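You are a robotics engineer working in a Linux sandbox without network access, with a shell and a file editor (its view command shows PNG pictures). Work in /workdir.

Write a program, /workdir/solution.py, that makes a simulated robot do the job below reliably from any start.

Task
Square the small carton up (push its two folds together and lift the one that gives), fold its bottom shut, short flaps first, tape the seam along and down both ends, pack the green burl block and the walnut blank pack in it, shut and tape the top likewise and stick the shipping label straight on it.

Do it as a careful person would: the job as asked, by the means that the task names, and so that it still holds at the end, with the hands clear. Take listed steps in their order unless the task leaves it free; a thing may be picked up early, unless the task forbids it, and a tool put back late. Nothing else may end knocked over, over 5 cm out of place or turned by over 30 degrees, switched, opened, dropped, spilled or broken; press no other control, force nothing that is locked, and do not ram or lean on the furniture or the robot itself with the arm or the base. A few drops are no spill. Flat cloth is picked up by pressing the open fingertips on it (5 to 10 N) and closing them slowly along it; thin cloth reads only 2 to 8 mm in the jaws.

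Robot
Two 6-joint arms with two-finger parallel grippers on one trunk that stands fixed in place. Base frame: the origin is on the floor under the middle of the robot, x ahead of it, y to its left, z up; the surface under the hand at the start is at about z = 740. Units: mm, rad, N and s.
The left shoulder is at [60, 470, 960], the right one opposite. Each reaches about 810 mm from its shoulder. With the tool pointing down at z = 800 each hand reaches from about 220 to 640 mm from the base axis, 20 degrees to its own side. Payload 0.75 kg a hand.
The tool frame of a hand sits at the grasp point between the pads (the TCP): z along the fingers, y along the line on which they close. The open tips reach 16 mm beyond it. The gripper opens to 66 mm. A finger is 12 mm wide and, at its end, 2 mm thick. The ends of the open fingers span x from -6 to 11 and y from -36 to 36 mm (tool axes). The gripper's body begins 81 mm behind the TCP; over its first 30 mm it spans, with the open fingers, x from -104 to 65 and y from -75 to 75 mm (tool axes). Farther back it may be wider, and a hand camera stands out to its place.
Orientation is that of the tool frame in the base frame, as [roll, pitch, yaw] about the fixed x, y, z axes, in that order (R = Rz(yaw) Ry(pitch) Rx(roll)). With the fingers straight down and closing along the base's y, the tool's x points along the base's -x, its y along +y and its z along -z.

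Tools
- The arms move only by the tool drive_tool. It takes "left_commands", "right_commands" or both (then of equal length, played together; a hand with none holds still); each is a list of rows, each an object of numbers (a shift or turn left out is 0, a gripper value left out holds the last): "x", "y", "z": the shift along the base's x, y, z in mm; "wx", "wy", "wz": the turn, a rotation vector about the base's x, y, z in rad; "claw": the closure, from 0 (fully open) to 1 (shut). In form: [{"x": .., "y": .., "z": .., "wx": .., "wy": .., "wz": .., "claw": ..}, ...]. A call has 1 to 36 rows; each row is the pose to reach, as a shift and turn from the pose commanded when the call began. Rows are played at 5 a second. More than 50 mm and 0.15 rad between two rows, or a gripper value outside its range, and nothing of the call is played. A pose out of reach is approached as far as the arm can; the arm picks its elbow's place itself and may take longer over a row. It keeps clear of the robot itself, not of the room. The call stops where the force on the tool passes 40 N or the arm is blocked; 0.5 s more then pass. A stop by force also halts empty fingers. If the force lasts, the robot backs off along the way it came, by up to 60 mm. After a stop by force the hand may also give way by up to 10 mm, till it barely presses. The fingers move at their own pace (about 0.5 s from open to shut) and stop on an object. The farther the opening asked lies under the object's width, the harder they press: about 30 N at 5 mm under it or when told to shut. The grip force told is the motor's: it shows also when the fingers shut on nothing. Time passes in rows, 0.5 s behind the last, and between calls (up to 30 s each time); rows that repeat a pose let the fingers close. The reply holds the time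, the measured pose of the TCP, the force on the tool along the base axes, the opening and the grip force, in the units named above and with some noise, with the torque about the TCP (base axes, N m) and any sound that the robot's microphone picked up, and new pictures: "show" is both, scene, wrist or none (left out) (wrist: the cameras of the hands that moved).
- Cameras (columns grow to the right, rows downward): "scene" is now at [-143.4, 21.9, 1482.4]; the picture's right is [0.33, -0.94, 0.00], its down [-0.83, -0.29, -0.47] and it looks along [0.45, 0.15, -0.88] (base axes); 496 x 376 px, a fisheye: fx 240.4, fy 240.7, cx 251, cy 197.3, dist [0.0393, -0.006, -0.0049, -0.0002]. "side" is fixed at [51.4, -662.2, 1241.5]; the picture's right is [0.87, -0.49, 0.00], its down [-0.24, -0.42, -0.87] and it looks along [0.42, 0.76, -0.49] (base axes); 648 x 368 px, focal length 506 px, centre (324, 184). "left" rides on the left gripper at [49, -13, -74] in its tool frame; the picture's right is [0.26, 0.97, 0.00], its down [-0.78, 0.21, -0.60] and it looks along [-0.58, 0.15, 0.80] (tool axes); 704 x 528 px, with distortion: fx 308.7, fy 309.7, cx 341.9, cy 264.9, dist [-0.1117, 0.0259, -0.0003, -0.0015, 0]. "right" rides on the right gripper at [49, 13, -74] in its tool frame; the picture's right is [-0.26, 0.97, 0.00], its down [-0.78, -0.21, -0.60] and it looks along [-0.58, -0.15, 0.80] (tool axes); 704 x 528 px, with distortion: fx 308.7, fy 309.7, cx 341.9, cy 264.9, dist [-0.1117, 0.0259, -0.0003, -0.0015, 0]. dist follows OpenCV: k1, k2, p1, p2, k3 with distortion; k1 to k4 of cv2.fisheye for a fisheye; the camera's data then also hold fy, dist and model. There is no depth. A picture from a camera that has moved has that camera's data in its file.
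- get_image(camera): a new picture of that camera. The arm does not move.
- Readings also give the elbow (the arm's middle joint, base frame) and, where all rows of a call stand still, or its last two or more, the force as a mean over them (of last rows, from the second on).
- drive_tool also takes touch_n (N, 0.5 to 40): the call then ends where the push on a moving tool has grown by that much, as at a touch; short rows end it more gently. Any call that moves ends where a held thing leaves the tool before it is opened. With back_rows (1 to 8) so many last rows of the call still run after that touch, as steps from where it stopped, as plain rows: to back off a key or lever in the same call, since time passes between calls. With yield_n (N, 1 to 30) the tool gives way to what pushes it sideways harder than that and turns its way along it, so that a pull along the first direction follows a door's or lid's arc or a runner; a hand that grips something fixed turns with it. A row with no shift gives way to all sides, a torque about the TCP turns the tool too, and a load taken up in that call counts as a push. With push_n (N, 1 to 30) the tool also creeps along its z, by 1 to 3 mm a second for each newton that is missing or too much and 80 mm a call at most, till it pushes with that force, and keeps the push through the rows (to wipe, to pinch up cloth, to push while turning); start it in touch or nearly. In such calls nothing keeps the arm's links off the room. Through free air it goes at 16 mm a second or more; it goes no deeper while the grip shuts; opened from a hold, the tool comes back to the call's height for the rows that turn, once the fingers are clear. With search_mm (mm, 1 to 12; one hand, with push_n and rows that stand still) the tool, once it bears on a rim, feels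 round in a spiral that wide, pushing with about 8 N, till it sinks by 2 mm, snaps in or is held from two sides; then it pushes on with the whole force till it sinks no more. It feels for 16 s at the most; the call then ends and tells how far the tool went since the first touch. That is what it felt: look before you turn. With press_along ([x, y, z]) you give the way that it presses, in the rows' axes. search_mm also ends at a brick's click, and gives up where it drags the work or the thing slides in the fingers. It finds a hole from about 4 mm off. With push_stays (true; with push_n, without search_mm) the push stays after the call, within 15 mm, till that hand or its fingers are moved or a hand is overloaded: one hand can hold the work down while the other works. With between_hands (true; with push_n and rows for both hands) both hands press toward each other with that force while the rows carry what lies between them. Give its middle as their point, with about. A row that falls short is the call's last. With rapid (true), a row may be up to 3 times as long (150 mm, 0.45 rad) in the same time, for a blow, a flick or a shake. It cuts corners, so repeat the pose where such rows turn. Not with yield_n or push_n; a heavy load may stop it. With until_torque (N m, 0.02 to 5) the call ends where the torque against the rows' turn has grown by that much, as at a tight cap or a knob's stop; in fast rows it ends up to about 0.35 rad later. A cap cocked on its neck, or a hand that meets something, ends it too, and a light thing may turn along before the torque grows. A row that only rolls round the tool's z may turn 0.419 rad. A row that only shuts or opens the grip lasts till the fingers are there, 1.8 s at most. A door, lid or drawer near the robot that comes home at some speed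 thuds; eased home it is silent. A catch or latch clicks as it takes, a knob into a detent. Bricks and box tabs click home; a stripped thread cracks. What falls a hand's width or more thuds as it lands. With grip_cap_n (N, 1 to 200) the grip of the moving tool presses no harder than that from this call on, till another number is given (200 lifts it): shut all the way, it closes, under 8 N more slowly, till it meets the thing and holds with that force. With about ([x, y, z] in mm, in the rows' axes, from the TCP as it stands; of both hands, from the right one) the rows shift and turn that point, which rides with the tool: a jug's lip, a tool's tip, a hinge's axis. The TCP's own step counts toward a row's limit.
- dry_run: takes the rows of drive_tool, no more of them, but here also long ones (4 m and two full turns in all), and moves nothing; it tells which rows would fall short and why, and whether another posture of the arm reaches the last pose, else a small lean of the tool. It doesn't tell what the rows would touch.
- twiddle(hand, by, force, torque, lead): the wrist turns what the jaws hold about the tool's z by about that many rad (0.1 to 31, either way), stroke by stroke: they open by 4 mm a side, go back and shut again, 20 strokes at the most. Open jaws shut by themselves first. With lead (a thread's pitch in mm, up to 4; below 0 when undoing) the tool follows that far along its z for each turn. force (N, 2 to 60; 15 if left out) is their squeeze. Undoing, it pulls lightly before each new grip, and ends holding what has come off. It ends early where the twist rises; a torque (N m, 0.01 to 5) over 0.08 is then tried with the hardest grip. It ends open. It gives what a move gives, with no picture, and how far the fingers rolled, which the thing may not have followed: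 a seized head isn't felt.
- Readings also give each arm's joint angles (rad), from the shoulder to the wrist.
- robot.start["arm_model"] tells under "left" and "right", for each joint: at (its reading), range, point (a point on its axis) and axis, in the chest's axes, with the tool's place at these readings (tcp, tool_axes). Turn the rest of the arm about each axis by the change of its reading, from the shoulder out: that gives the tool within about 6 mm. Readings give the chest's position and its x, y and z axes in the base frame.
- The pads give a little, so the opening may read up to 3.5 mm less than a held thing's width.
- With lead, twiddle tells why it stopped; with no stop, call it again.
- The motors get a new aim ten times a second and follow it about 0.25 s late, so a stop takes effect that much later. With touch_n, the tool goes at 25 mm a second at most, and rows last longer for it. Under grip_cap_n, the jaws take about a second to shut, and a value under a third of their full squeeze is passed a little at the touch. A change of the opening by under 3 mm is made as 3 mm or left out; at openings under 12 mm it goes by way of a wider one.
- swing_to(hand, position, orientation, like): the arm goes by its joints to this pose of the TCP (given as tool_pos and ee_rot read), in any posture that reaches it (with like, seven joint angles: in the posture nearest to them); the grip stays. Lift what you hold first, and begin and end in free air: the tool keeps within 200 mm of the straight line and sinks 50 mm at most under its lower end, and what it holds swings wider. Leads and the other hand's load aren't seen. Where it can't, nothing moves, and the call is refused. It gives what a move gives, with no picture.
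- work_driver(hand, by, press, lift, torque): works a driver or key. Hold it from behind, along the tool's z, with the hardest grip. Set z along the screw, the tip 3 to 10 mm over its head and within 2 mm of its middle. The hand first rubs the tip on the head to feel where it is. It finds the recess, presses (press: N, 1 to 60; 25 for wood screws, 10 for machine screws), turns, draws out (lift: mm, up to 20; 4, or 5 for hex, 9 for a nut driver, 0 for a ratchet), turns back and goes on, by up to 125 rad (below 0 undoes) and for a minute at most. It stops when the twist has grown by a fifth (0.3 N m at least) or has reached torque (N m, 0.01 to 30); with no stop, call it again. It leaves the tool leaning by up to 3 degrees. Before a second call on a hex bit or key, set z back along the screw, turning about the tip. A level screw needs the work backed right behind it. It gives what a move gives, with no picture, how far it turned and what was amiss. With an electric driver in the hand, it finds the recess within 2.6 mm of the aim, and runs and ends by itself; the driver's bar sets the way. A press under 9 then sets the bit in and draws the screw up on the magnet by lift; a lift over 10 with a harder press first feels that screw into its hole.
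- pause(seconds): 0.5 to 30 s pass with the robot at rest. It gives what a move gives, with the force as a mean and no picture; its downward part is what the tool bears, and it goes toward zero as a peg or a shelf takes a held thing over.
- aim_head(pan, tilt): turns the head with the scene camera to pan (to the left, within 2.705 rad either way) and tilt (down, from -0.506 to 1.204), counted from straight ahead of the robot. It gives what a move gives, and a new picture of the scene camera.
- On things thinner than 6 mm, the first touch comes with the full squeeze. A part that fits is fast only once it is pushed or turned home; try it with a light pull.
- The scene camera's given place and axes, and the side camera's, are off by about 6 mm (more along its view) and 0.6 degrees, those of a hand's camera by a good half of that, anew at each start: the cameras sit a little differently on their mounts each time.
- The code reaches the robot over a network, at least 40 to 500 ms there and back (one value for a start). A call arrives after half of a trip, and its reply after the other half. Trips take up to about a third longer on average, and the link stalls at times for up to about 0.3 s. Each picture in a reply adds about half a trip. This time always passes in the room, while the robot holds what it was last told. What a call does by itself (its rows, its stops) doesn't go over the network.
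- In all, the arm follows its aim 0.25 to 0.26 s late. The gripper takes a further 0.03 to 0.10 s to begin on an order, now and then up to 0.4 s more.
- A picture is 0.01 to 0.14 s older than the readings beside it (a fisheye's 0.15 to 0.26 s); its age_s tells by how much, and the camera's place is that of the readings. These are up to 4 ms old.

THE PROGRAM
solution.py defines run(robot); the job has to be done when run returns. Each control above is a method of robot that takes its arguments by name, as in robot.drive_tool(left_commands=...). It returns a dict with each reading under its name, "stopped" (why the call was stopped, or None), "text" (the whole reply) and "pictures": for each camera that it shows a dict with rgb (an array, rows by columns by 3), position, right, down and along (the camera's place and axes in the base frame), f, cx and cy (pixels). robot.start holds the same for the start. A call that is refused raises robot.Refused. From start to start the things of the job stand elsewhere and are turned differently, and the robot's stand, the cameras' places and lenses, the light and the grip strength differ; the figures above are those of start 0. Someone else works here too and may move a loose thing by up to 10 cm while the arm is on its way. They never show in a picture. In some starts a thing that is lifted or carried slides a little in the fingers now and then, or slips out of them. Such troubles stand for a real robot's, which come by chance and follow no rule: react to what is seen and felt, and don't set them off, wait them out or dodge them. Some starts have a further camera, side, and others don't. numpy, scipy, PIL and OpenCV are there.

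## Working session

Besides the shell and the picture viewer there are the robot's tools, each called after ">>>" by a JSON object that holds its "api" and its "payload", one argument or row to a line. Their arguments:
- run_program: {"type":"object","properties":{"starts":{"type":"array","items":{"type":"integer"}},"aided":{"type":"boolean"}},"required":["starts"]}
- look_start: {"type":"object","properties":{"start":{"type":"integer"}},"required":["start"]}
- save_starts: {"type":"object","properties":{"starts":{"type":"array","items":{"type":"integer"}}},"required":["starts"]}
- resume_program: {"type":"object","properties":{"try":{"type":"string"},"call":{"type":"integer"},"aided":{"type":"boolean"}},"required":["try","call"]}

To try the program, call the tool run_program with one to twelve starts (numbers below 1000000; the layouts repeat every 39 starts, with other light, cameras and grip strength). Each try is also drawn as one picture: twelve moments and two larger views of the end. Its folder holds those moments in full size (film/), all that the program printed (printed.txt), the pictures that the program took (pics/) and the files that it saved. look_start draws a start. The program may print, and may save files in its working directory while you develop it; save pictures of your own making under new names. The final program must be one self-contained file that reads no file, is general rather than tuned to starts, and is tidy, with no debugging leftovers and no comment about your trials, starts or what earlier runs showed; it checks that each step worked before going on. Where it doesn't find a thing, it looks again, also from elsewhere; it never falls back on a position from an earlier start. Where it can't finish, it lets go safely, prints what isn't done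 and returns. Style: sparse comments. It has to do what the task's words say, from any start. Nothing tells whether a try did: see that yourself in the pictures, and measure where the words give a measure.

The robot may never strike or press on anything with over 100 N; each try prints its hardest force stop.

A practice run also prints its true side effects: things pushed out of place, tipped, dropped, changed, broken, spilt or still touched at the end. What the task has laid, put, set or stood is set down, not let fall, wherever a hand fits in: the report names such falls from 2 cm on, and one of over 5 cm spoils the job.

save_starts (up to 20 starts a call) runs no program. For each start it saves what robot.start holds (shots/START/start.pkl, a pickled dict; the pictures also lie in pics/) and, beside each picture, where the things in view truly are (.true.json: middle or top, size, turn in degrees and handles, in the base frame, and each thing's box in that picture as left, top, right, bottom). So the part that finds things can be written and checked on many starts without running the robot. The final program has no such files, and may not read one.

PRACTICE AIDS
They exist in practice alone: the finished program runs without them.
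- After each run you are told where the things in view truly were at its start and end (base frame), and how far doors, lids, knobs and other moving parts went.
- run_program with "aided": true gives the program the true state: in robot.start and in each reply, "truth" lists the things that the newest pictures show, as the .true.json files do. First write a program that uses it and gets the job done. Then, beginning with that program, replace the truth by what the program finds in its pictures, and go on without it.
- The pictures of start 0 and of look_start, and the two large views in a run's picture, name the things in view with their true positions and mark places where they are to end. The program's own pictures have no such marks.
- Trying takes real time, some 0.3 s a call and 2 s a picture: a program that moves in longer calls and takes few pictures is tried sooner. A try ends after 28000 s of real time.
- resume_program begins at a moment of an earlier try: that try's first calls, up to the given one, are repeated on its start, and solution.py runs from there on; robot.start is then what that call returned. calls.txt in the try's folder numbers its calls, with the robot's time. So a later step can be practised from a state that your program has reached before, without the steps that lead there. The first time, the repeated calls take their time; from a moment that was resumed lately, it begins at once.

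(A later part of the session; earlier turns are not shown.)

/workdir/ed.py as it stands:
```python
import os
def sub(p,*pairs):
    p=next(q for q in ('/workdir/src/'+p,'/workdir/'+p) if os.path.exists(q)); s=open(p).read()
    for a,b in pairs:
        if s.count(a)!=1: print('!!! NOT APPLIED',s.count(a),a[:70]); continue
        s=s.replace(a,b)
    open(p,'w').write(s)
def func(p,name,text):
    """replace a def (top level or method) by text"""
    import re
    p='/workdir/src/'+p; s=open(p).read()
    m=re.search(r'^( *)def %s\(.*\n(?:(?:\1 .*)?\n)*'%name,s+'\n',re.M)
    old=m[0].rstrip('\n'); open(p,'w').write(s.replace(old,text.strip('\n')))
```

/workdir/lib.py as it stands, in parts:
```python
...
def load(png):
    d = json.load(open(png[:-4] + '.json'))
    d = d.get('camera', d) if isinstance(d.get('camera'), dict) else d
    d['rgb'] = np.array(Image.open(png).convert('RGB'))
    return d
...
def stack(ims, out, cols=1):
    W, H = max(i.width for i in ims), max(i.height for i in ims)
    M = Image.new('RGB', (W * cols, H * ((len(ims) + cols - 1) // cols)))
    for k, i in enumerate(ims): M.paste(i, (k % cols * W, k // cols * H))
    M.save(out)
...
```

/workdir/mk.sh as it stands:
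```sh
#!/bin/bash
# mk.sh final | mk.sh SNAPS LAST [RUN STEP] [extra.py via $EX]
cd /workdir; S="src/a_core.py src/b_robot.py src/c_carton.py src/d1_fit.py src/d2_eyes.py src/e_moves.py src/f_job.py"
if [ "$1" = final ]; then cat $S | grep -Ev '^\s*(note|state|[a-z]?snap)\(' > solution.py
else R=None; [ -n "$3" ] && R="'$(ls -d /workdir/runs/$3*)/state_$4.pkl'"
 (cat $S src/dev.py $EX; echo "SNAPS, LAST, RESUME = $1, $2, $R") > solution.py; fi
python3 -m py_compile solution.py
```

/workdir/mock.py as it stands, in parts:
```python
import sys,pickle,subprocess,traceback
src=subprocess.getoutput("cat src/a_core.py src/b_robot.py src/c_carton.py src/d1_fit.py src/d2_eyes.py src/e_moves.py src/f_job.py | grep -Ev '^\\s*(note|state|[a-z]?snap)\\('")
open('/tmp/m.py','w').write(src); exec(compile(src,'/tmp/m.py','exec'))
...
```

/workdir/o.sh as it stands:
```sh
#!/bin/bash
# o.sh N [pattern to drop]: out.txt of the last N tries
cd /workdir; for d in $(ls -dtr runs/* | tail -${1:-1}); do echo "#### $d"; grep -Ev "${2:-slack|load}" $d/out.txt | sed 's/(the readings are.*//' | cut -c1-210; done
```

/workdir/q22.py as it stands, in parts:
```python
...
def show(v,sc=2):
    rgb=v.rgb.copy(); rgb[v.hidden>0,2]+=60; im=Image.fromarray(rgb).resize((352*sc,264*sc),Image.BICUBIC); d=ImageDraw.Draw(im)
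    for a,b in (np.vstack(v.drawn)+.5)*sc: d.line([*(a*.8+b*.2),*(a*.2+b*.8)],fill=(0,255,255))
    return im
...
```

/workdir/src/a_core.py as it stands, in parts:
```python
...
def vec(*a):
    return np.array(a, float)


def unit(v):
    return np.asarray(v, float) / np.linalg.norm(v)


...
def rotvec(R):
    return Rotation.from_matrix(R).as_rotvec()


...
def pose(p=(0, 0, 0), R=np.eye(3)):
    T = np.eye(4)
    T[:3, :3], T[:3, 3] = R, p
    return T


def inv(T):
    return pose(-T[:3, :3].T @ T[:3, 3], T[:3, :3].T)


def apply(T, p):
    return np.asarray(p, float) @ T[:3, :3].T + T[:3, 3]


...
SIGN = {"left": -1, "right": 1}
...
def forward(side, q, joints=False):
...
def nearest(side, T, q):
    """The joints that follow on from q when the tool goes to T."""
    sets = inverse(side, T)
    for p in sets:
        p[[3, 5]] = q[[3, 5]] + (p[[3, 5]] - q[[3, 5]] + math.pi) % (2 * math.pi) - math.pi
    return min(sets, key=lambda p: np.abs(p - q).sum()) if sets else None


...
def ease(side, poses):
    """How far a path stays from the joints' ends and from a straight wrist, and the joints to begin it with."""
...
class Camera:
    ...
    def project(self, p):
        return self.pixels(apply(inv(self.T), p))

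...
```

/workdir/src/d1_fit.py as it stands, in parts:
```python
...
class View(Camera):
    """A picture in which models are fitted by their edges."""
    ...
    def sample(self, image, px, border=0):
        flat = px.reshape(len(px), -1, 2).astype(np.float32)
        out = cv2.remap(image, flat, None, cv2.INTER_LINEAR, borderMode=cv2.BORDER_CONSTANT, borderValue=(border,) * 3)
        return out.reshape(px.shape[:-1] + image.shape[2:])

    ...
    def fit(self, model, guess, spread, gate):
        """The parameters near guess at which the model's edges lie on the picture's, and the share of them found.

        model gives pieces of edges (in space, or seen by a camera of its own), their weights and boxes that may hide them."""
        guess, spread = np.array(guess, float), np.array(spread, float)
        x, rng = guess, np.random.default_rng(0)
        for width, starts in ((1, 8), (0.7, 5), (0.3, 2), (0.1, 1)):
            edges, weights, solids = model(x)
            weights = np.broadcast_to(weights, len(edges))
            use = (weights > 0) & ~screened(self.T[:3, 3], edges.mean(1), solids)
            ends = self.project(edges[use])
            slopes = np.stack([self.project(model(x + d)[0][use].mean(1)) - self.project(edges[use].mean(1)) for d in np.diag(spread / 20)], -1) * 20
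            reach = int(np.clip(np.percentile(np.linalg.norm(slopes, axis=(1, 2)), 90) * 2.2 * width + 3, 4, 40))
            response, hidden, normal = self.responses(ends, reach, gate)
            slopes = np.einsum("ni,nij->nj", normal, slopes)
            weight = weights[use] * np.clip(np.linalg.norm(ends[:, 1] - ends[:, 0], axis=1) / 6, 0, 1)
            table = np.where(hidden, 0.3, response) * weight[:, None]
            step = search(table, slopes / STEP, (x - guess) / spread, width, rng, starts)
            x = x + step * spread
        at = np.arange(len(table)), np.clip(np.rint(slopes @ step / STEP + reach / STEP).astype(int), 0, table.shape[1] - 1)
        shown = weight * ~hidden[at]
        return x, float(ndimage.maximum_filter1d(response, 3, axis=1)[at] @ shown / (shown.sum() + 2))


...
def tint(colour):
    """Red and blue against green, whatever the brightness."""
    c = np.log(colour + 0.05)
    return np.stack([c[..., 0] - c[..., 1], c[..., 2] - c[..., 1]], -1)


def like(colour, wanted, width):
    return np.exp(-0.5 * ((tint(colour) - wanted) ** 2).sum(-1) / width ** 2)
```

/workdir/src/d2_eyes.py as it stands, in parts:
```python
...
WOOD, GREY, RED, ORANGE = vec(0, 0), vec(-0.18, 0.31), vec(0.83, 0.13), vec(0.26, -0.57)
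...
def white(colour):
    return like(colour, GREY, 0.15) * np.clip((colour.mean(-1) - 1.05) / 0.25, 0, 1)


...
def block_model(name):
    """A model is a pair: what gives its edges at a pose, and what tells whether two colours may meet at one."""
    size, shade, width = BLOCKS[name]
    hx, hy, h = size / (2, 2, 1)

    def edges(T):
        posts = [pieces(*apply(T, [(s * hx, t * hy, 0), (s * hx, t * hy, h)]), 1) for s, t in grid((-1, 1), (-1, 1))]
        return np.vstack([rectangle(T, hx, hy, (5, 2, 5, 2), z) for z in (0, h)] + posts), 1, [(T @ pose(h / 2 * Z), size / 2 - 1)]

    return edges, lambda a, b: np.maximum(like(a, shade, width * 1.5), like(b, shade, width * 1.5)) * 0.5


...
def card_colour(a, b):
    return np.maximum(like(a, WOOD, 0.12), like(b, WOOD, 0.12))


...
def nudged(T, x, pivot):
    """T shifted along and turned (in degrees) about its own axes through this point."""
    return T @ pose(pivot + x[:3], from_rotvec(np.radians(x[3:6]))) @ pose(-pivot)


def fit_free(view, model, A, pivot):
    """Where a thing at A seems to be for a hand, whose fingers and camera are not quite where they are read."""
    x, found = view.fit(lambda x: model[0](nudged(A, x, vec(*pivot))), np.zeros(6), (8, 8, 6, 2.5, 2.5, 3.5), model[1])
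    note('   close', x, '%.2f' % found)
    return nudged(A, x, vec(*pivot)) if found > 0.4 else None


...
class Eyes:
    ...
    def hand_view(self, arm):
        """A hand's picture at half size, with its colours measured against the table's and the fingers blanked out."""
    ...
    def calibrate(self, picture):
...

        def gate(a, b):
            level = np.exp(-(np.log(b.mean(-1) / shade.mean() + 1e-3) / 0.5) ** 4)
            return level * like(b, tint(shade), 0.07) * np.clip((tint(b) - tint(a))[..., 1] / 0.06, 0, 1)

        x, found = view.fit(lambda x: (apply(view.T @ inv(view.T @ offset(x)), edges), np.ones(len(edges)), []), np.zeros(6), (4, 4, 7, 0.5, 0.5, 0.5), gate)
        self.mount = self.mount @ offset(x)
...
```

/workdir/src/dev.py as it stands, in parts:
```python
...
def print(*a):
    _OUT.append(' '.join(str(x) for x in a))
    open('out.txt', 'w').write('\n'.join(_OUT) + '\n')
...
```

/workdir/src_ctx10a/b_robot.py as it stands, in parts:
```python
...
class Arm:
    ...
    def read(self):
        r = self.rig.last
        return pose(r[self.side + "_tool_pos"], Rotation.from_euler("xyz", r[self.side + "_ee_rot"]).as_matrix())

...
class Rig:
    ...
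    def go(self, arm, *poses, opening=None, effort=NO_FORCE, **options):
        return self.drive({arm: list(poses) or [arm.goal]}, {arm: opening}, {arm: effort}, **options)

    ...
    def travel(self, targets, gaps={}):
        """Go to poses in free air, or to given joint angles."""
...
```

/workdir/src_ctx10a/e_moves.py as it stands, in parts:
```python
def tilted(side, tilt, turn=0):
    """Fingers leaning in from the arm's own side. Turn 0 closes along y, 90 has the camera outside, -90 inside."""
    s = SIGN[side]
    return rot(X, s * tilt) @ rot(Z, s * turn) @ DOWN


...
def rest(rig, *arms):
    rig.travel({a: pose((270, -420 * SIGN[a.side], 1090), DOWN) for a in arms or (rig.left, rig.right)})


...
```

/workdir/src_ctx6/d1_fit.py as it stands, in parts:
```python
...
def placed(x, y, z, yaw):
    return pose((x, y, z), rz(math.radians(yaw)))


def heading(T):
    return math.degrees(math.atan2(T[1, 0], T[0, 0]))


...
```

>>> {"api": "run_program", "payload": {
  "starts": [3,8,22],
  "aided": true
}}

```text
start 3: the program ran to its end; ended at 74 s after 42 calls; force stops 0; side effects: none; picture: runs/080_start3/film.png
truly, at the start (base frame, mm): small carton middle [395.0, -135.0, 742.0], turned -90.0 degrees; green burl block middle [372.0, 79.0, 757.0], turned 9.0 degrees; small carton inside top [350.0, -135.0, 818.0], turned -90.0 degrees; walnut blank pack middle [317.0, 241.0, 751.0], turned 10.0 degrees; shipping label middle [505.0, 140.0, 815.0], turned -90.0 degrees; small carton left bottom flap middle [310.0, -100.0, 748.0], turned to 0.0 degrees (shut 90.0, open 0.0); small carton front bottom flap middle [306.0, -135.0, 742.0], turned to 0.0 degrees (shut 90.0, open 0.0); small carton left wall middle [395.0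, -100.0, 748.0], turned to 2.0 degrees (shut 90.0, open 0.0); small carton back bottom flap middle [306.0, -285.0, 751.0], turned to 0.0 degrees (shut 90.0, open 0.0); small carton left top flap middle [480.0, -100.0, 748.0], turned to 0.0 degrees (shut 90.0, open 0.0); small carton back wall middle [395.0, -285.0, 751.0], turned to 178.0 degrees (shut 90.0, open 0.0); small carton front top flap middle [484.0, -135.0, 742.0], turned to 0.0 degrees (shut 90.0, open 0.0); maple pen blank middle [347.0, 315.0, 785.0], turned -90.0 degrees; small carton right bottom flap middle [310.0, -320.0, 744.0], turned to -0.0 degrees (shut 90.0, open 0.0); label feeder middle [531.0, 140.0, 777.0], turned -90.0 degrees; small carton back top flap middle [484.0, -285.0, 751.0], turned to 0.0 degrees (shut 90.0, open 0.0)
truly, at the end (base frame, mm): small carton middle [395.0, -135.0, 742.0], turned -90.0 degrees; green burl block middle [372.0, 79.0, 757.0], turned 9.0 degrees; small carton inside top [350.0, -135.0, 818.0], turned -90.0 degrees; walnut blank pack middle [317.0, 241.0, 751.0], turned 10.0 degrees; shipping label middle [505.0, 140.0, 815.0], turned -90.0 degrees; red tape gun middle [460.0, -567.0, 769.0], turned -117.0 degrees; small carton right top flap middle [480.0, -320.0, 744.0], turned to -0.0 degrees (shut 90.0, open 0.0); small carton back top flap middle [484.0, -285.0, 751.0], turned to 0.0 degrees (shut 90.0, open 0.0); small carton back wall middle [395.0, -285.0, 751.0], turned to 178.0 degrees (shut 90.0, open 0.0); small carton right bottom flap middle [310.0, -320.0, 744.0], turned to -0.0 degrees (shut 90.0, open 0.0); small carton back bottom flap middle [306.0, -285.0, 751.0], turned to 0.0 degrees (shut 90.0, open 0.0); maple pen blank middle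 [347.0, 405.0, 785.0], turned -90.0 degrees; maple pen blank middle [347.0, 360.0, 785.0], turned -90.0 degrees; maple pen blank middle [347.0, 315.0, 785.0], turned -90.0 degrees; black dial gauge middle [347.0, 550.0, 787.0], turned -90.0 degrees; inlet valve middle [342.0, 492.0, 774.0], turned -90.0 degrees
truly, parts that move: small carton left bottom flap turns from 90 (shut) to 0 (open) degrees: 0 at the start, 0 to 0 on the way, 0 at the end; small carton front bottom flap turns from 90 (shut) to 0 (open) degrees: 0 at the start, 0 to 0 on the way, 0 at the end; small carton left wall turns from 90 (shut) to 0 (open) degrees: 2 at the start, 2 to 2 on the way, 2 at the end; small carton back bottom flap turns from 90 (shut) to 0 (open) degrees: 0 at the start, 0 to 0 on the way, 0 at the end; small carton left top flap turns from 90 (shut) to 0 (open) degrees: 0 at the start, 0 to 0 on the way, 0 at the end; small carton back wall turns from 90 (shut) to 0 (open) degrees: 178 at the start, 178 to 178 on the way, 178 at the end; small carton front top flap turns from 90 (shut) to 0 (open) degrees: 0 at the start, 0 to 0 on the way, 0 at the end; small carton right bottom flap turns from 90 (shut) to 0 (open) degrees: -0 at the start, -0 to -0 on the way, -0 at the end

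start 8: the program ran to its end; ended at 83 s after 42 calls; force stops 0; side effects: none; picture: runs/080_start8/film.png
truly, at the start (base frame, mm): small carton middle [445.0, -85.0, 742.0], turned -90.0 degrees; green burl block middle [348.0, 107.0, 757.0], turned 173.0 degrees; small carton inside top [400.0, -85.0, 818.0], turned -90.0 degrees; walnut blank pack middle [347.0, 234.0, 751.0], turned -1.0 degrees; shipping label middle [555.0, 190.0, 815.0], turned -90.0 degrees; maple pen blank middle [397.0, 365.0, 785.0], turned -90.0 degrees; small carton left bottom flap middle [360.0, -50.0, 748.0], turned to 0.0 degrees (shut 90.0, open 0.0); small carton front bottom flap middle [356.0, -85.0, 742.0], turned to 0.0 degrees (shut 90.0, open 0.0); blue sealing ring middle [331.0, 381.0, 767.0], turned -90.0 degrees; maple pen blank middle [397.0, 410.0, 785.0], turned -90.0 degrees; small carton back bottom flap middle [356.0, -235.0, 751.0], turned to 0.0 degrees (shut 90.0, open 0.0); label feeder middle [581.0, 190.0, 777.0], turned -90.0 degrees; small carton left wall middle [445.0, -50.0, 748.0], turned to 2.0 degrees (shut 90.0, open 0.0); blue sealing ring middle [331.0, 437.0, 767.0], turned -90.0 degrees; maple pen blank middle [397.0, 455.0, 785.0], turned -90.0 degrees; small carton back wall middle [445.0, -235.0, 751.0], turned to 178.0 degrees (shut 90.0, open 0.0)
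truly, at the end (base frame, mm): green burl block middle [348.0, 107.0, 757.0], turned 173.0 degrees; small carton inside top [400.0, -85.0, 818.0], turned -90.0 degrees; walnut blank pack middle [347.0, 234.0, 751.0], turned -1.0 degrees; shipping label middle [555.0, 190.0, 815.0], turned -90.0 degrees; red tape gun middle [453.0, -571.0, 769.0], turned -124.0 degrees; small carton back wall middle [445.0, -235.0, 751.0], turned to 178.0 degrees (shut 90.0, open 0.0); small carton back top flap middle [534.0, -235.0, 751.0], turned to 0.0 degrees (shut 90.0, open 0.0); small carton back bottom flap middle [356.0, -235.0, 751.0], turned to 0.0 degrees (shut 90.0, open 0.0); maple pen blank middle [397.0, 410.0, 785.0], turned -90.0 degrees; maple pen blank middle [397.0, 455.0, 785.0], turned -90.0 degrees; maple pen blank middle [397.0, 365.0, 785.0], turned -90.0 degrees; wide steel washer middle [331.0, 493.0, 767.0], turned -90.0 degrees; wide steel washer middle [331.0, 549.0, 767.0], turned -90.0 degrees; push-in hose tail middle [397.0, 498.0, 769.0], turned -90.0 degrees; green work shorts middle [512.0, -876.0, 773.0], its own corners (two of the hem, then the upper outer ends) [[514.0, -1004.0, 742.0], [444.0, -893.0, 741.0], [589.0, -840.0, 742.0], [484.0, -982.0, 744.0]], the middle of its top edge [650.0, -930.0, 741.0], 21% lying open; inlet valve middle [392.0, 542.0, 774.0], turned -90.0 degrees
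truly, parts that move: small carton left bottom flap turns from 90 (shut) to 0 (open) degrees: 0 at the start, 0 to 0 on the way, 0 at the end; small carton front bottom flap turns from 90 (shut) to 0 (open) degrees: 0 at the start, 0 to 0 on the way, 0 at the end; small carton back bottom flap turns from 90 (shut) to 0 (open) degrees: 0 at the start, 0 to 0 on the way, 0 at the end; small carton left wall turns from 90 (shut) to 0 (open) degrees: 2 at the start, 2 to 2 on the way, 2 at the end; small carton back wall turns from 90 (shut) to 0 (open) degrees: 178 at the start, 178 to 178 on the way, 178 at the end; small carton left top flap turns from 90 (shut) to 0 (open) degrees: 0 at the start, 0 to 0 on the way, 0 at the end; small carton front top flap turns from 90 (shut) to 0 (open) degrees: 0 at the start, 0 to 0 on the way, 0 at the end; small carton back top flap turns from 90 (shut) to 0 (open) degrees: 0 at the start, 0 to 0 on the way, 0 at the end

start 22: the program ran to its end; ended at 72 s after 41 calls; force stops 0; side effects: none; picture: runs/080_start22/film.png
truly, at the start (base frame, mm): small carton middle [474.0, -217.0, 742.0], turned -130.0 degrees; green burl block middle [403.0, 56.0, 757.0], turned -77.0 degrees; small carton inside top [440.0, -188.0, 818.0], turned -130.0 degrees; walnut blank pack middle [362.0, 178.0, 751.0], turned -159.0 degrees; shipping label middle [494.0, 61.0, 815.0], turned -92.0 degrees; label feeder middle [520.0, 60.0, 777.0], turned -92.0 degrees; maple pen blank middle [347.0, 265.0, 785.0], turned -90.0 degrees; small carton back bottom flap middle [310.0, -275.0, 751.0], turned to 0.0 degrees (shut 90.0, open 0.0); small carton front bottom flap middle [406.0, -160.0, 742.0], turned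 to 0.0 degrees (shut 90.0, open 0.0); small carton left bottom flap middle [431.0, -135.0, 748.0], turned to 0.0 degrees (shut 90.0, open 0.0); small carton back wall middle [378.0, -332.0, 751.0], turned to 178.0 degrees (shut 90.0, open 0.0); small carton left wall middle [497.0, -190.0, 748.0], turned to 2.0 degrees (shut 90.0, open 0.0); small carton right bottom flap middle [290.0, -304.0, 744.0], turned to -0.0 degrees (shut 90.0, open 0.0); small carton right wall middle [355.0, -359.0, 744.0], turned to 2.0 degrees (shut 90.0, open 0.0); blue sealing ring middle [281.0, 281.0, 767.0], turned -90.0 degrees; maple pen blank middle [347.0, 310.0, 785.0], turned -90.0 degrees
truly, at the end (base frame, mm): small carton middle [474.0, -217.0, 742.0], turned -130.0 degrees; green burl block middle [403.0, 56.0, 757.0], turned -77.0 degrees; small carton inside top [440.0, -188.0, 818.0], turned -130.0 degrees; walnut blank pack middle [362.0, 178.0, 751.0], turned -159.0 degrees; shipping label middle [494.0, 61.0, 815.0], turned -92.0 degrees; red tape gun middle [457.0, -574.0, 769.0], turned -116.0 degrees; small carton right top flap middle [421.0, -413.0, 744.0], turned to -0.0 degrees (shut 90.0, open 0.0); small carton back top flap middle [446.0, -389.0, 751.0], turned to 0.0 degrees (shut 90.0, open 0.0); small carton right wall middle [355.0, -359.0, 744.0], turned to 2.0 degrees (shut 90.0, open 0.0); small carton back wall middle [378.0, -332.0, 751.0], turned to 178.0 degrees (shut 90.0, open 0.0); small carton front top flap middle [542.0, -274.0, 742.0], turned to 0.0 degrees (shut 90.0, open 0.0); small carton right bottom flap middle [290.0, -304.0, 744.0], turned to -0.0 degrees (shut 90.0, open 0.0); small carton left top flap middle [562.0, -244.0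, 748.0], turned to 0.0 degrees (shut 90.0, open 0.0); small carton back bottom flap middle [310.0, -275.0, 751.0], turned to 0.0 degrees (shut 90.0, open 0.0); black dial gauge middle [347.0, 500.0, 787.0], turned -90.0 degrees; maple pen blank middle [347.0, 355.0, 785.0], turned -90.0 degrees
truly, parts that move: small carton back bottom flap turns from 90 (shut) to 0 (open) degrees: 0 at the start, 0 to 0 on the way, 0 at the end; small carton front bottom flap turns from 90 (shut) to 0 (open) degrees: 0 at the start, 0 to 0 on the way, 0 at the end; small carton left bottom flap turns from 90 (shut) to 0 (open) degrees: 0 at the start, 0 to 0 on the way, 0 at the end; small carton back wall turns from 90 (shut) to 0 (open) degrees: 178 at the start, 178 to 178 on the way, 178 at the end; small carton left wall turns from 90 (shut) to 0 (open) degrees: 2 at the start, 2 to 2 on the way, 2 at the end; small carton right bottom flap turns from 90 (shut) to 0 (open) degrees: -0 at the start, -0 to -0 on the way, -0 at the end; small carton right wall turns from 90 (shut) to 0 (open) degrees: 2 at the start, 2 to 2 on the way, 2 at the end; small carton left top flap turns from 90 (shut) to 0 (open) degrees: 0 at the start, 0 to 0 on the way, 0 at the end
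```

```bash
cd /workdir && ./o.sh 3; cat > q26.py <<'P'
from q22 import *
ims=[]
for d in sorted(glob.glob('runs/%s*'%sys.argv[1])):
  for k,(kind,A,pivot,dd,T) in enumerate(pickle.load(open(d+'/hov.pkl','rb'))):
    v=View.__new__(View); v.__dict__.update(dd); print(d[-8:],kind[:5],end='')
    if 'finger_mask' in dir(plib): v.hidden=finger_mask(v,*{'label':('left',36),'gun':('right',66)}.get(kind,('left',66)))
    fit_free(v,{'gun':gun_model,'label':label_model}.get(kind,lambda:block_model(kind))(),A,pivot); ims.append(show(v,1))
stack([ims[int(i)] for i in sys.argv[2:]] or ims,'v/a.png',3 if sys.argv[2:] else 6)
P
echo "def note(*a): pass" >> plib.py; python3 q26.py 080
```

```text
#### runs/080_start22
== 0 look the table over: call 0 t=0
[10 t9] green [405 56 740] y-77 true [403 56 757] y-77 t0; walnu [364 178 740] y21 true [362 178 751] y-159 t0;
[11 t9] see lying [475 -217 -39 2 0 0 0 0 0] 1.00 true ?
== 1 make room: call 11 t=9
== 2 square the carton up: call 41 t=72
== END t=72
#### runs/080_start3
== 0 look the table over: call 0 t=0
[10 t9] green [374 81 740] y9 true [372 79 757] y9 t0; walnu [320 241 740] y8 true [317 241 751] y10 t0;
[11 t9] see lying [398 -136 0 2 0 0 0 0 0] 1.00 true ?
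== 1 make room: call 11 t=9
== 2 square the carton up: call 42 t=73
== END t=73
#### runs/080_start8
== 0 look the table over: call 0 t=0
[10 t10] green [347 110 740] y-4 true [348 107 757] y173 t0; walnu [348 235 740] y-1 true [347 234 751] y-1 t0;
[11 t10] see lying [445 -84 1 2 0 0 0 0 0] 1.00 true ?
== 1 make room: call 11 t=10
== 2 square the carton up: call 42 t=82
== END t=82
_start22 green   fit [-1.8 -2.4 -1.5  0.9  0.4  1.2] 0.68
_start22 walnu   fit [-0.   0.2 -1.9  0.1 -0.  -0. ] 0.02
_start22 label   fit [-12.5 -11.    6.8  -1.5  -1.1  -1.9] 0.84
_start22 label   fit [-12.2  -9.1   5.2  -1.8  -1.   -1.7] 0.83
_start22 gun   fit [ 3.9  5.4 -3.6  4.1 -0.6 -7. ] 0.81
_start22 gun   fit [ 5.9 -6.6 -2.6 -0.8  1.2 -8.1] 0.76
0_start3 green   fit [ 1.5 -1.1 -1.8  0.2  0.6  2.2] 0.63
0_start3 walnu   fit [  2.9 -13.6  -1.7  -0.9  -0.3   1.8] 0.20
0_start3 label   fit [ 3.5  1.5 10.3 -1.2 -2.8  1.9] 0.85
0_start3 label   fit [ 2.5  1.   8.5 -1.4 -2.5  1.8] 0.84
0_start3 gun   fit [ 1.5  5.6 -5.7  3.8 -2.  -7.1] 0.77
0_start3 gun   fit [  2.1 -16.7 -11.3  -4.   -1.4  -6.5] 0.54
0_start8 green   fit [-0.4  3.2 -2.7 -0.2 -1.  -3.2] 0.59
0_start8 walnu   fit [-0.6  2.8  0.3 -0.1  0.1 -0.9] 0.16
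0_start8 label   fit [ 7.4  9.4  1.   1.5 -1.5  0.8] 0.83
0_start8 label   fit [ 6.9  7.8  1.2  2.1 -1.3  0.5] 0.84
0_start8 gun   fit [ 4.1  1.3 -2.5 -0.5 -0.9 -0.1] 0.81
0_start8 gun   fit [-0.1 -1.8 -4.4  1.   0.2 -0.1] 0.70
```

View /workdir/v/a.png

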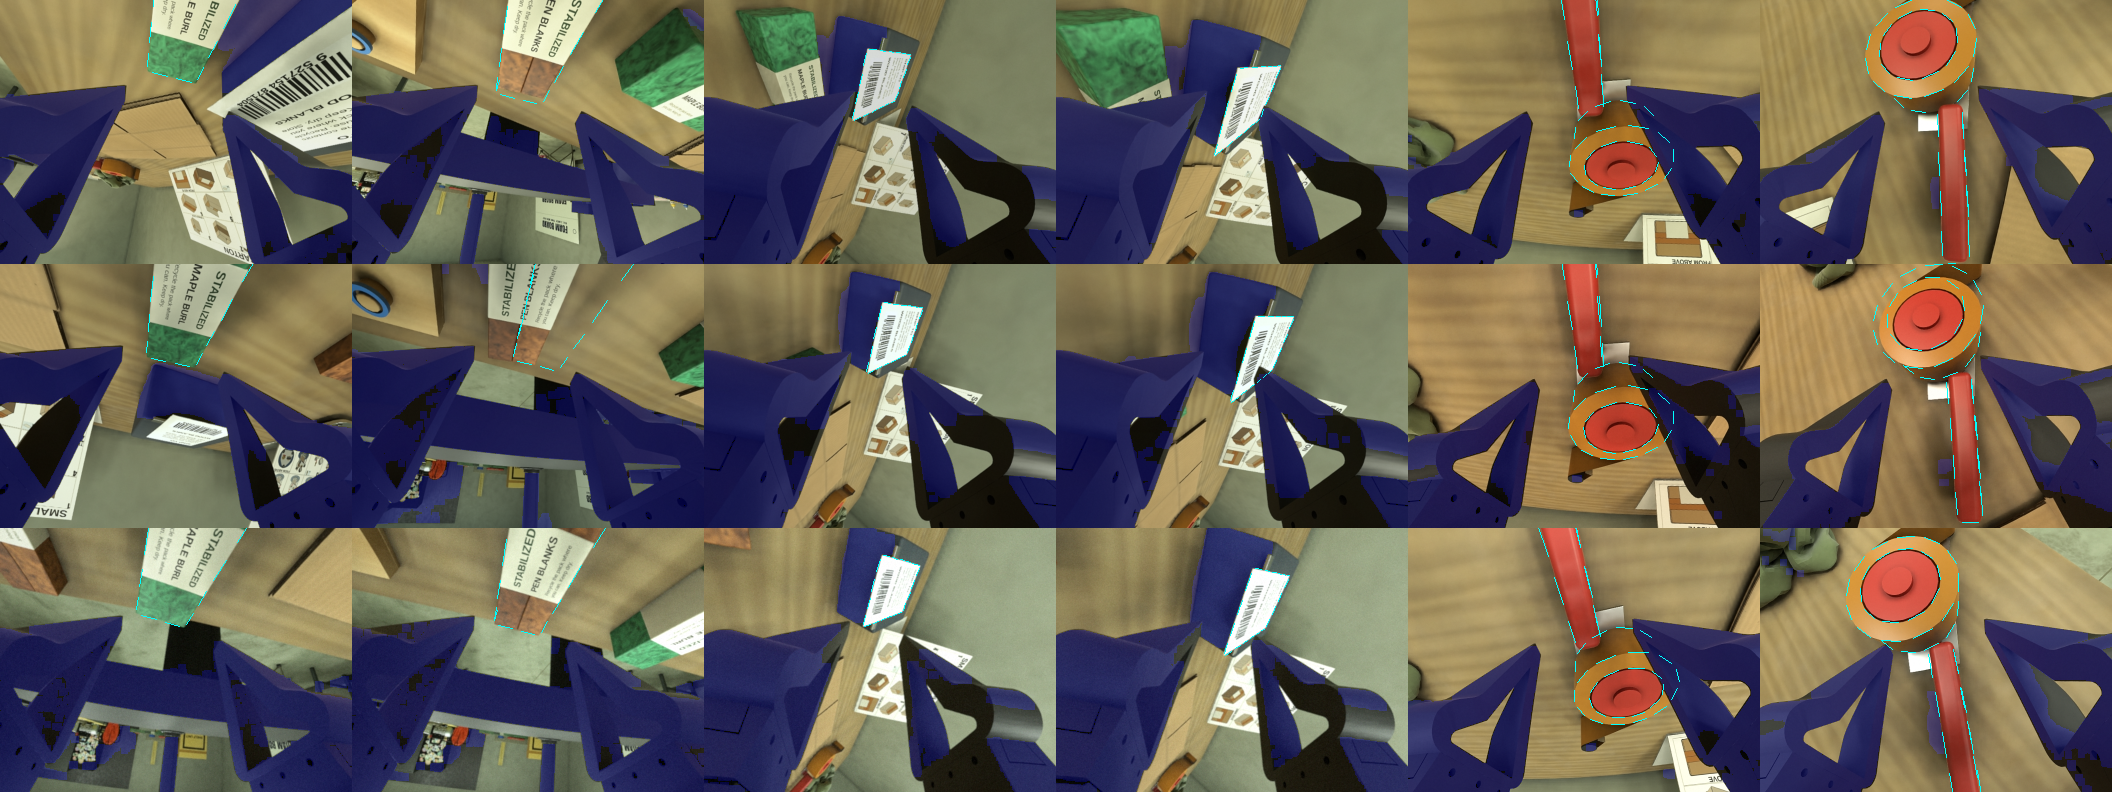

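```bash
cd /workdir && python3 - <<'P'
from ed import sub, func
sub('d1_fit.py',('+ 3, 4, 40))','+ 3, 4, 75))'))
sub('d2_eyes.py',('''    return edges, lambda a, b: np.maximum(like(a, shade, width * 1.5), like(b, shade, width * 1.5)) * 0.5''',
'''    def gate(a, b):
        own = [like(c, shade * k, width * 1.5) for c in (a, b) for k in (1, 1.6)]
        return np.max(own + [np.abs(white(a) - white(b)) * card_colour(a, b)], 0) * 0.5

    return edges, gate'''))
P
cat > q27.py <<'P'
from plib import *
for d in sorted(glob.glob('runs/%s*'%sys.argv[1])):
  for k,(kind,A,pivot,dd,T) in enumerate(pickle.load(open(d+'/hov.pkl','rb'))):
    v=View.__new__(View); v.__dict__.update(dd)
    t=T.get({'gun':'red tape gun','label':'shipping label'}.get(kind,kind))
    if t is None: continue
    yaw=t['yaw']+90*(kind=='label'); yaw=heading(A)+(yaw-heading(A)+90)%180-90; W=placed(*t['centre'][:2],A[2,3],yaw)
    m={'gun':gun_model,'label':label_model}.get(kind,lambda:block_model(kind))()
    x,f=v.fit(lambda x:m[0](nudged(A,x,vec(*pivot))),np.zeros(6),(8,8,6,2.5,2.5,3.5),m[1]); B=nudged(A,x,vec(*pivot))
    w=np.degrees(rotvec(B[:3,:3]@W[:3,:3].T))
    if kind[0]=='w': print('     tint',100*tint(v.sample(v.image,v.project(apply(B,[[(-50,10,22),(-50,-10,22),(-10,19,22)]])))[0]).ravel())
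    print(d[-7:],kind[:5],'scene err',(A-W)[:2,3],round(heading(A)-yaw,1),'hand err',apply(B,pivot)-apply(W,pivot),w,'%.2f'%f)
P
python3 q27.py 080
```

```text
start22 green scene err [1.8 0.1] -0.4 hand err [-1.   1.6 -1.1] [ 0.7 -0.7  0.8] 0.70
     tint [ 12.6   9.2   9.1  16.4 -11.4  31. ]
start22 walnu scene err [2.3 0. ] 0.8 hand err [ 2.4  0.5 -2.3] [ 0.1 -0.1  1. ] 0.11
start22 label scene err [2.  0.3] 0.4 hand err [-10.8 -10.6   6.8] [-1.5 -1.  -1.5] 0.84
start22 label scene err [2.  0.3] 0.4 hand err [-10.4  -8.7   5.2] [-1.8 -0.9 -1.3] 0.83
start22 gun scene err [-3.7  0.8] 0.8 hand err [-0.1  6.  -3.6] [ 4.2 -0.3 -6.2] 0.81
start22 gun scene err [ 3.4 -0.5] 1.7 hand err [-6.4 -3.1 -2.6] [ 1.5  0.2 -6.4] 0.76
_start3 green scene err [2.4 1.5] 0.9 hand err [ 3.7  0.7 -1.6] [0.1 0.7 3.1] 0.75
     tint [ 16.6  10.   16.4   2.1 -14.4  24.3]
_start3 walnu scene err [ 3.  -0.1] -1.0 hand err [ 1.1  9.1 -3.1] [ 0.2 -0.2 -0.4] 0.23
_start3 label scene err [3. 2.] 0.0 hand err [ 6.5  3.5 10.3] [-1.2 -2.8  1.9] 0.85
_start3 label scene err [3. 2.] 0.0 hand err [5.5 3.  8.5] [-1.4 -2.5  1.8] 0.84
_start3 gun scene err [ 1.8 -0.2] 0.8 hand err [ 2.9  5.  -5.7] [ 3.9 -1.7 -6.3] 0.77
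_start3 gun scene err [5.6 0.4] 0.9 hand err [-11.    5.9 -11.3] [ 0.5  4.2 -5.6] 0.54
_start8 green scene err [-0.8  2.6] 2.8 hand err [-1.1  5.7 -2.7] [-0.2 -1.  -0.5] 0.68
     tint [ 16.9   8.6  15.6   0.3 -13.2  25.3]
_start8 walnu scene err [1.2 1. ] -0.2 hand err [-0.8  3.5 -1.2] [-0.1  0.5 -1. ] 0.37
_start8 label scene err [1. 2.] 0.0 hand err [ 8.4 11.4  1. ] [ 1.5 -1.5  0.8] 0.83
_start8 label scene err [1. 2.] 0.0 hand err [7.9 9.8 1.2] [ 2.1 -1.3  0.5] 0.84
_start8 gun scene err [-2.2  1. ] 0.1 hand err [ 1.8  2.6 -2.5] [-0.4 -0.9 -0.1] 0.81
_start8 gun scene err [2.7 1.9] 1.2 hand err [ 0.3  3.1 -4.4] [-0.3 -0.9  1.1] 0.70
```

```bash
cd /workdir && python3 - <<'P'
from ed import sub, func
sub('d2_eyes.py',('''        own = [like(c, shade * k, width * 1.5) for c in (a, b) for k in (1, 1.6)]
        return np.max(own + [np.abs(white(a) - white(b)) * card_colour(a, b)], 0) * 0.5
''','''        return np.max([like(a, shade, width * 1.5), like(b, shade, width * 1.5), np.abs(like(a, WOOD, 0.1) - like(b, WOOD, 0.1))], 0) * 0.5
'''),('(8, 8, 6, 2.5, 2.5, 3.5)','(10, 10, 7, 3, 3, 4)'))
sub('d1_fit.py',('((1, 8), (0.7, 5), (0.3, 2), (0.1, 1))','((1, 8), (0.8, 6), (0.5, 3), (0.25, 2), (0.1, 1))'))
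P
sed -i 's/(8,8,6,2.5,2.5,3.5)/(10,10,7,3,3,4)/; /tint/d' q27.py; python3 q27.py 080 | grep -v label; python3 q26.py 080 1 7 11 >/dev/null; python3 -c "
from PIL import Image; i=Image.open('v/a.png'); i.resize((i.width*3//2,i.height*3//2)).save('v/a.png')"
```

```text
start22 green scene err [1.8 0.1] -0.4 hand err [-1.   1.1 -1.7] [ 0.5 -0.9  0.9] 0.72
start22 walnu scene err [2.3 0. ] 0.8 hand err [ 7.9  2.3 -2.8] [ 1.1 -1.3  0.4] 0.55
start22 gun scene err [-3.7  0.8] 0.8 hand err [ 0.   6.  -3.7] [ 4.2 -0.3 -6.2] 0.81
start22 gun scene err [ 3.4 -0.5] 1.7 hand err [-6.4 -3.  -2.6] [ 1.5  0.1 -6.4] 0.76
_start3 green scene err [2.4 1.5] 0.9 hand err [ 3.5  0.7 -1.6] [0.2 0.6 3.2] 0.79
_start3 walnu scene err [ 3.  -0.1] -1.0 hand err [-8.4  7.6 -1.9] [-1.7  1.3  0.4] 0.55
_start3 gun scene err [ 1.8 -0.2] 0.8 hand err [ 2.9  5.  -5.7] [ 4.1 -1.6 -6.2] 0.77
_start3 gun scene err [5.6 0.4] 0.9 hand err [-11.6   4.8 -18.1] [ 4.3  0.5 -5.6] 0.75
_start8 green scene err [-0.8  2.6] 2.8 hand err [-1.7  5.7 -2.8] [-0.2 -1.4 -0.7] 0.74
_start8 walnu scene err [1.2 1. ] -0.2 hand err [ 0.3  3.4 -1.2] [ 0.3  1.2 -1.7] 0.61
_start8 gun scene err [-2.2  1. ] 0.1 hand err [ 1.9  2.6 -2.7] [-0.4 -1.  -0.1] 0.81
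_start8 gun scene err [2.7 1.9] 1.2 hand err [ 0.3  3.1 -4.4] [-0.3 -1.   1.1] 0.70
```

View /workdir/v/a.png

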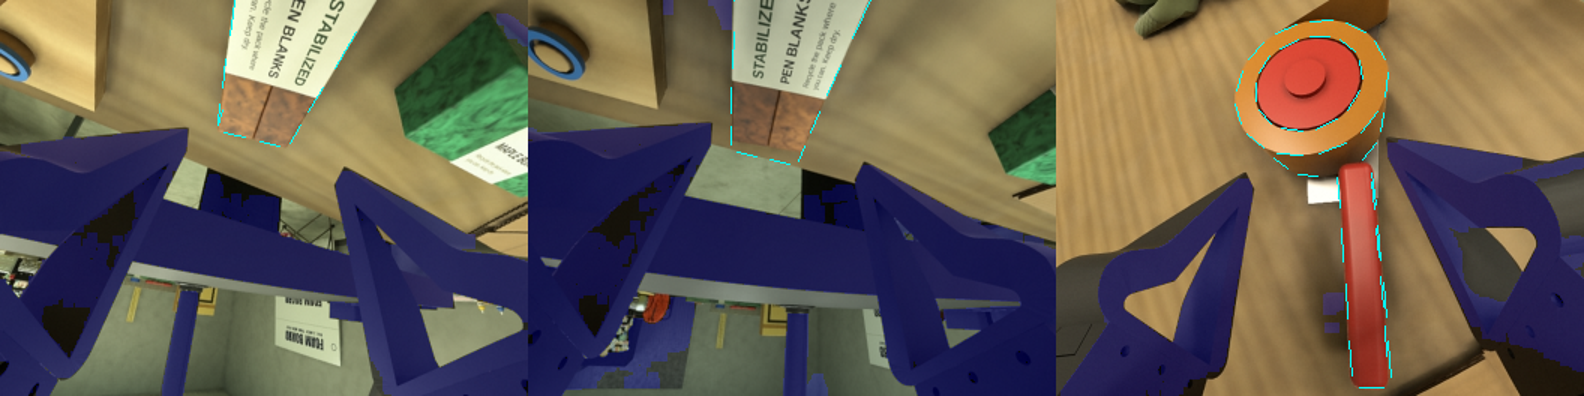

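```bash
cd /workdir && cat > q28.py <<'P'
from plib import *
for d in sorted(glob.glob('runs/%s*'%sys.argv[1])):
  obs={'left':[],'right':[]}; last=None; Q=[]
  for e in pickle.load(open(d+'/log.pkl','rb')):
    if 'left_tool_pos' in e['reply']: last=e['reply']
    for s in SIGN:
      if s in e['pics'] and e['n']>2: Q.append((s,np.delete(last[s+'_joint angles'],2)))
  for k,((kind,A,pivot,dd,T),(s,q)) in enumerate(zip(pickle.load(open(d+'/hov.pkl','rb')),Q)):
    if k==2: continue
    v=View.__new__(View); v.__dict__.update(dd)
    t=T.get({'gun':'red tape gun','label':'shipping label'}.get(kind,kind))
    yaw=t['yaw']+90*(kind=='label'); yaw=heading(A)+(yaw-heading(A)+90)%180-90; W=placed(*t['centre'][:2],A[2,3],yaw)
    B=fit_free(v,{'gun':gun_model,'label':label_model}.get(kind,lambda:block_model(kind))(),A,pivot)
    obs[s].append((q,W@inv(B)@forward(s,q)))
  for s in SIGN:
    def res(x): return np.array([np.r_[(T-forward(s,q+x))[:3,3],np.degrees(rotvec(T[:3,:3]@forward(s,q+x)[:3,:3].T))] for q,T in obs[s]])
    x=least_squares(lambda x:np.r_[(res(x)/[3,3,3,1,1,1]).ravel(),x/0.06],np.zeros(6)).x
    print(d[-7:],s,'offs',np.degrees(x))
    for a,b in zip(res(x*0),res(x)): print('    ',a.round().astype(int),b.round().astype(int))
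P
python3 q28.py 080
```

```text
start22 left offs [-0.6  0.3 -0.5  1.8  1.4 -2. ]
     [ 1 -1  2 -1  1 -1] [ 1 -2  2  0  0  0]
     [-7 -1  4 -1  1  0] [-6  1  1  1  0  0]
     [11  7 -4  2  1  1] [ 6 -1 -3  0  1  0]
start22 right offs [ 1.5 -0.9  1.2 -3.5 -2.1 -2. ]
     [ 1 -2  4 -4  0  6] [ 0 -2  3 -1  0  0]
     [ 6  5  3 -1  0  6] [-3  2 -2  0  0  0]
_start3 left offs [ 0.1 -0.2  0.4  0.3 -1.8 -1.4]
     [-4 -2  2  0 -1 -3] [-2  4  2  1 -1 -1]
     [ 7 -9  1  2 -1  0] [ 5 -6  3  3  0  0]
     [-5 -2 -6  1  2 -2] [ 0  1 -2  1  1  0]
_start3 right offs [ 2.1 -0.9 -0.1 -5.4  1.2 -0.6]
     [-1 -1  6 -4  2  6] [0 0 0 0 0 0]
     [11  2 18 -4 -1  6] [0 0 1 0 0 0]
_start8 left offs [ 0.6 -0.5  0.2  0.3 -1.1  1.5]
     [ 3 -6  3  0  1  1] [5 0 2 1 2 0]
     [-1 -4  1  0 -1  2] [-1  1  0  0  0  1]
     [-7 -9  0 -2  1  0] [-2 -3  0  0  0  0]
_start8 right offs [-0.6  0.  -0.8  0.3  1.5 -0.8]
     [-1 -3  3  0  1  0] [-1  0  0  0  0  0]
     [ 0 -3  4  0  1 -1] [2 0 0 0 0 0]
```

```bash
cd /workdir
cat > ex/cal.py <<'P'
def gaze(side, p, tilt, turn, dist=330):
    R = tilted(side, tilt, turn)
    return pose(p - R @ (vec(49, 0, -74) + dist * unit((-0.35, 0, 0.98))), R)
VIEWS = {'left': ((30, 0), (25, 90), (35, 45), (45, -45), (55, -90), (70, -90)), 'right': ((20, 0), (15, 90), (0, 140), (45, 0), (45, -90), (70, -90))}
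def make_room(self):
    rig, data = self.rig, []
    p = apply(self.box.base, (0, -75, 7))
    for arm in (rig.left, rig.right):
        rig.go(arm, opening=66)
        for v in VIEWS[arm.side]:
            try:
                rig.travel({arm: gaze(arm.side, p + (60 * Y if arm.side == 'left' else 0), *v)}); rig.go(arm, hold=1)
                data.append((arm.side, v, nearest(arm.side, arm.read, arm.q), self.eyes.hand_view(arm).__dict__))
            except Failed as e: print(arm.side, v, e)
        rest(rig, arm)
    pickle.dump((data, self.box.base, self.label, self.gun, self.blocks, dict(rig.robot.truth)), open('cal.pkl', 'wb'))
Job.make_room = make_room
P
EX=ex/cal.py ./mk.sh 0 1; python3 - <<'P'
from plib import *
class Job: pass
exec(open('ex/cal.py').read())
L=pickle.load(open('layouts.pkl','rb'))
P=np.array([apply(L[s]['flat'],(0,-75,7)) for s in L]); print(P.min(0),P.max(0))
for side in VIEWS:
  for v in VIEWS[side]:
    T=[gaze(side,p+(60*Y if side=='left' else 0),*v) for p in P]; print(side,v,sum(ease(side,[t])[0]>0 for t in T),T[3][:3,3])
P
```

```text
[ 324.6 -355.3  747. ] [516.7 -78.  747. ]
left (30, 0) 36 [333.  -31.6 952.1]
left (25, 90) 35 [395.    6.2 935.4]
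left (35, 45) 39 [351.2  21.7 915.8]
left (45, -45) 39 [351.2 -13.6 945.4]
left (55, -90) 39 [395.    8.4 933.6]
left (70, -90) 39 [395.   51.3 886.2]
right (20, 0) 39 [ 333.  -291.   969.5]
right (15, 90) 39 [ 395.  -331.2  959.7]
right (0, 140) 35 [ 442.5 -249.8  983.8]
right (45, 0) 39 [ 333.  -377.4  914.4]
right (45, -90) 39 [ 395.  -333.6  958.3]
right (70, -90) 39 [ 395.  -411.3  886.2]
```

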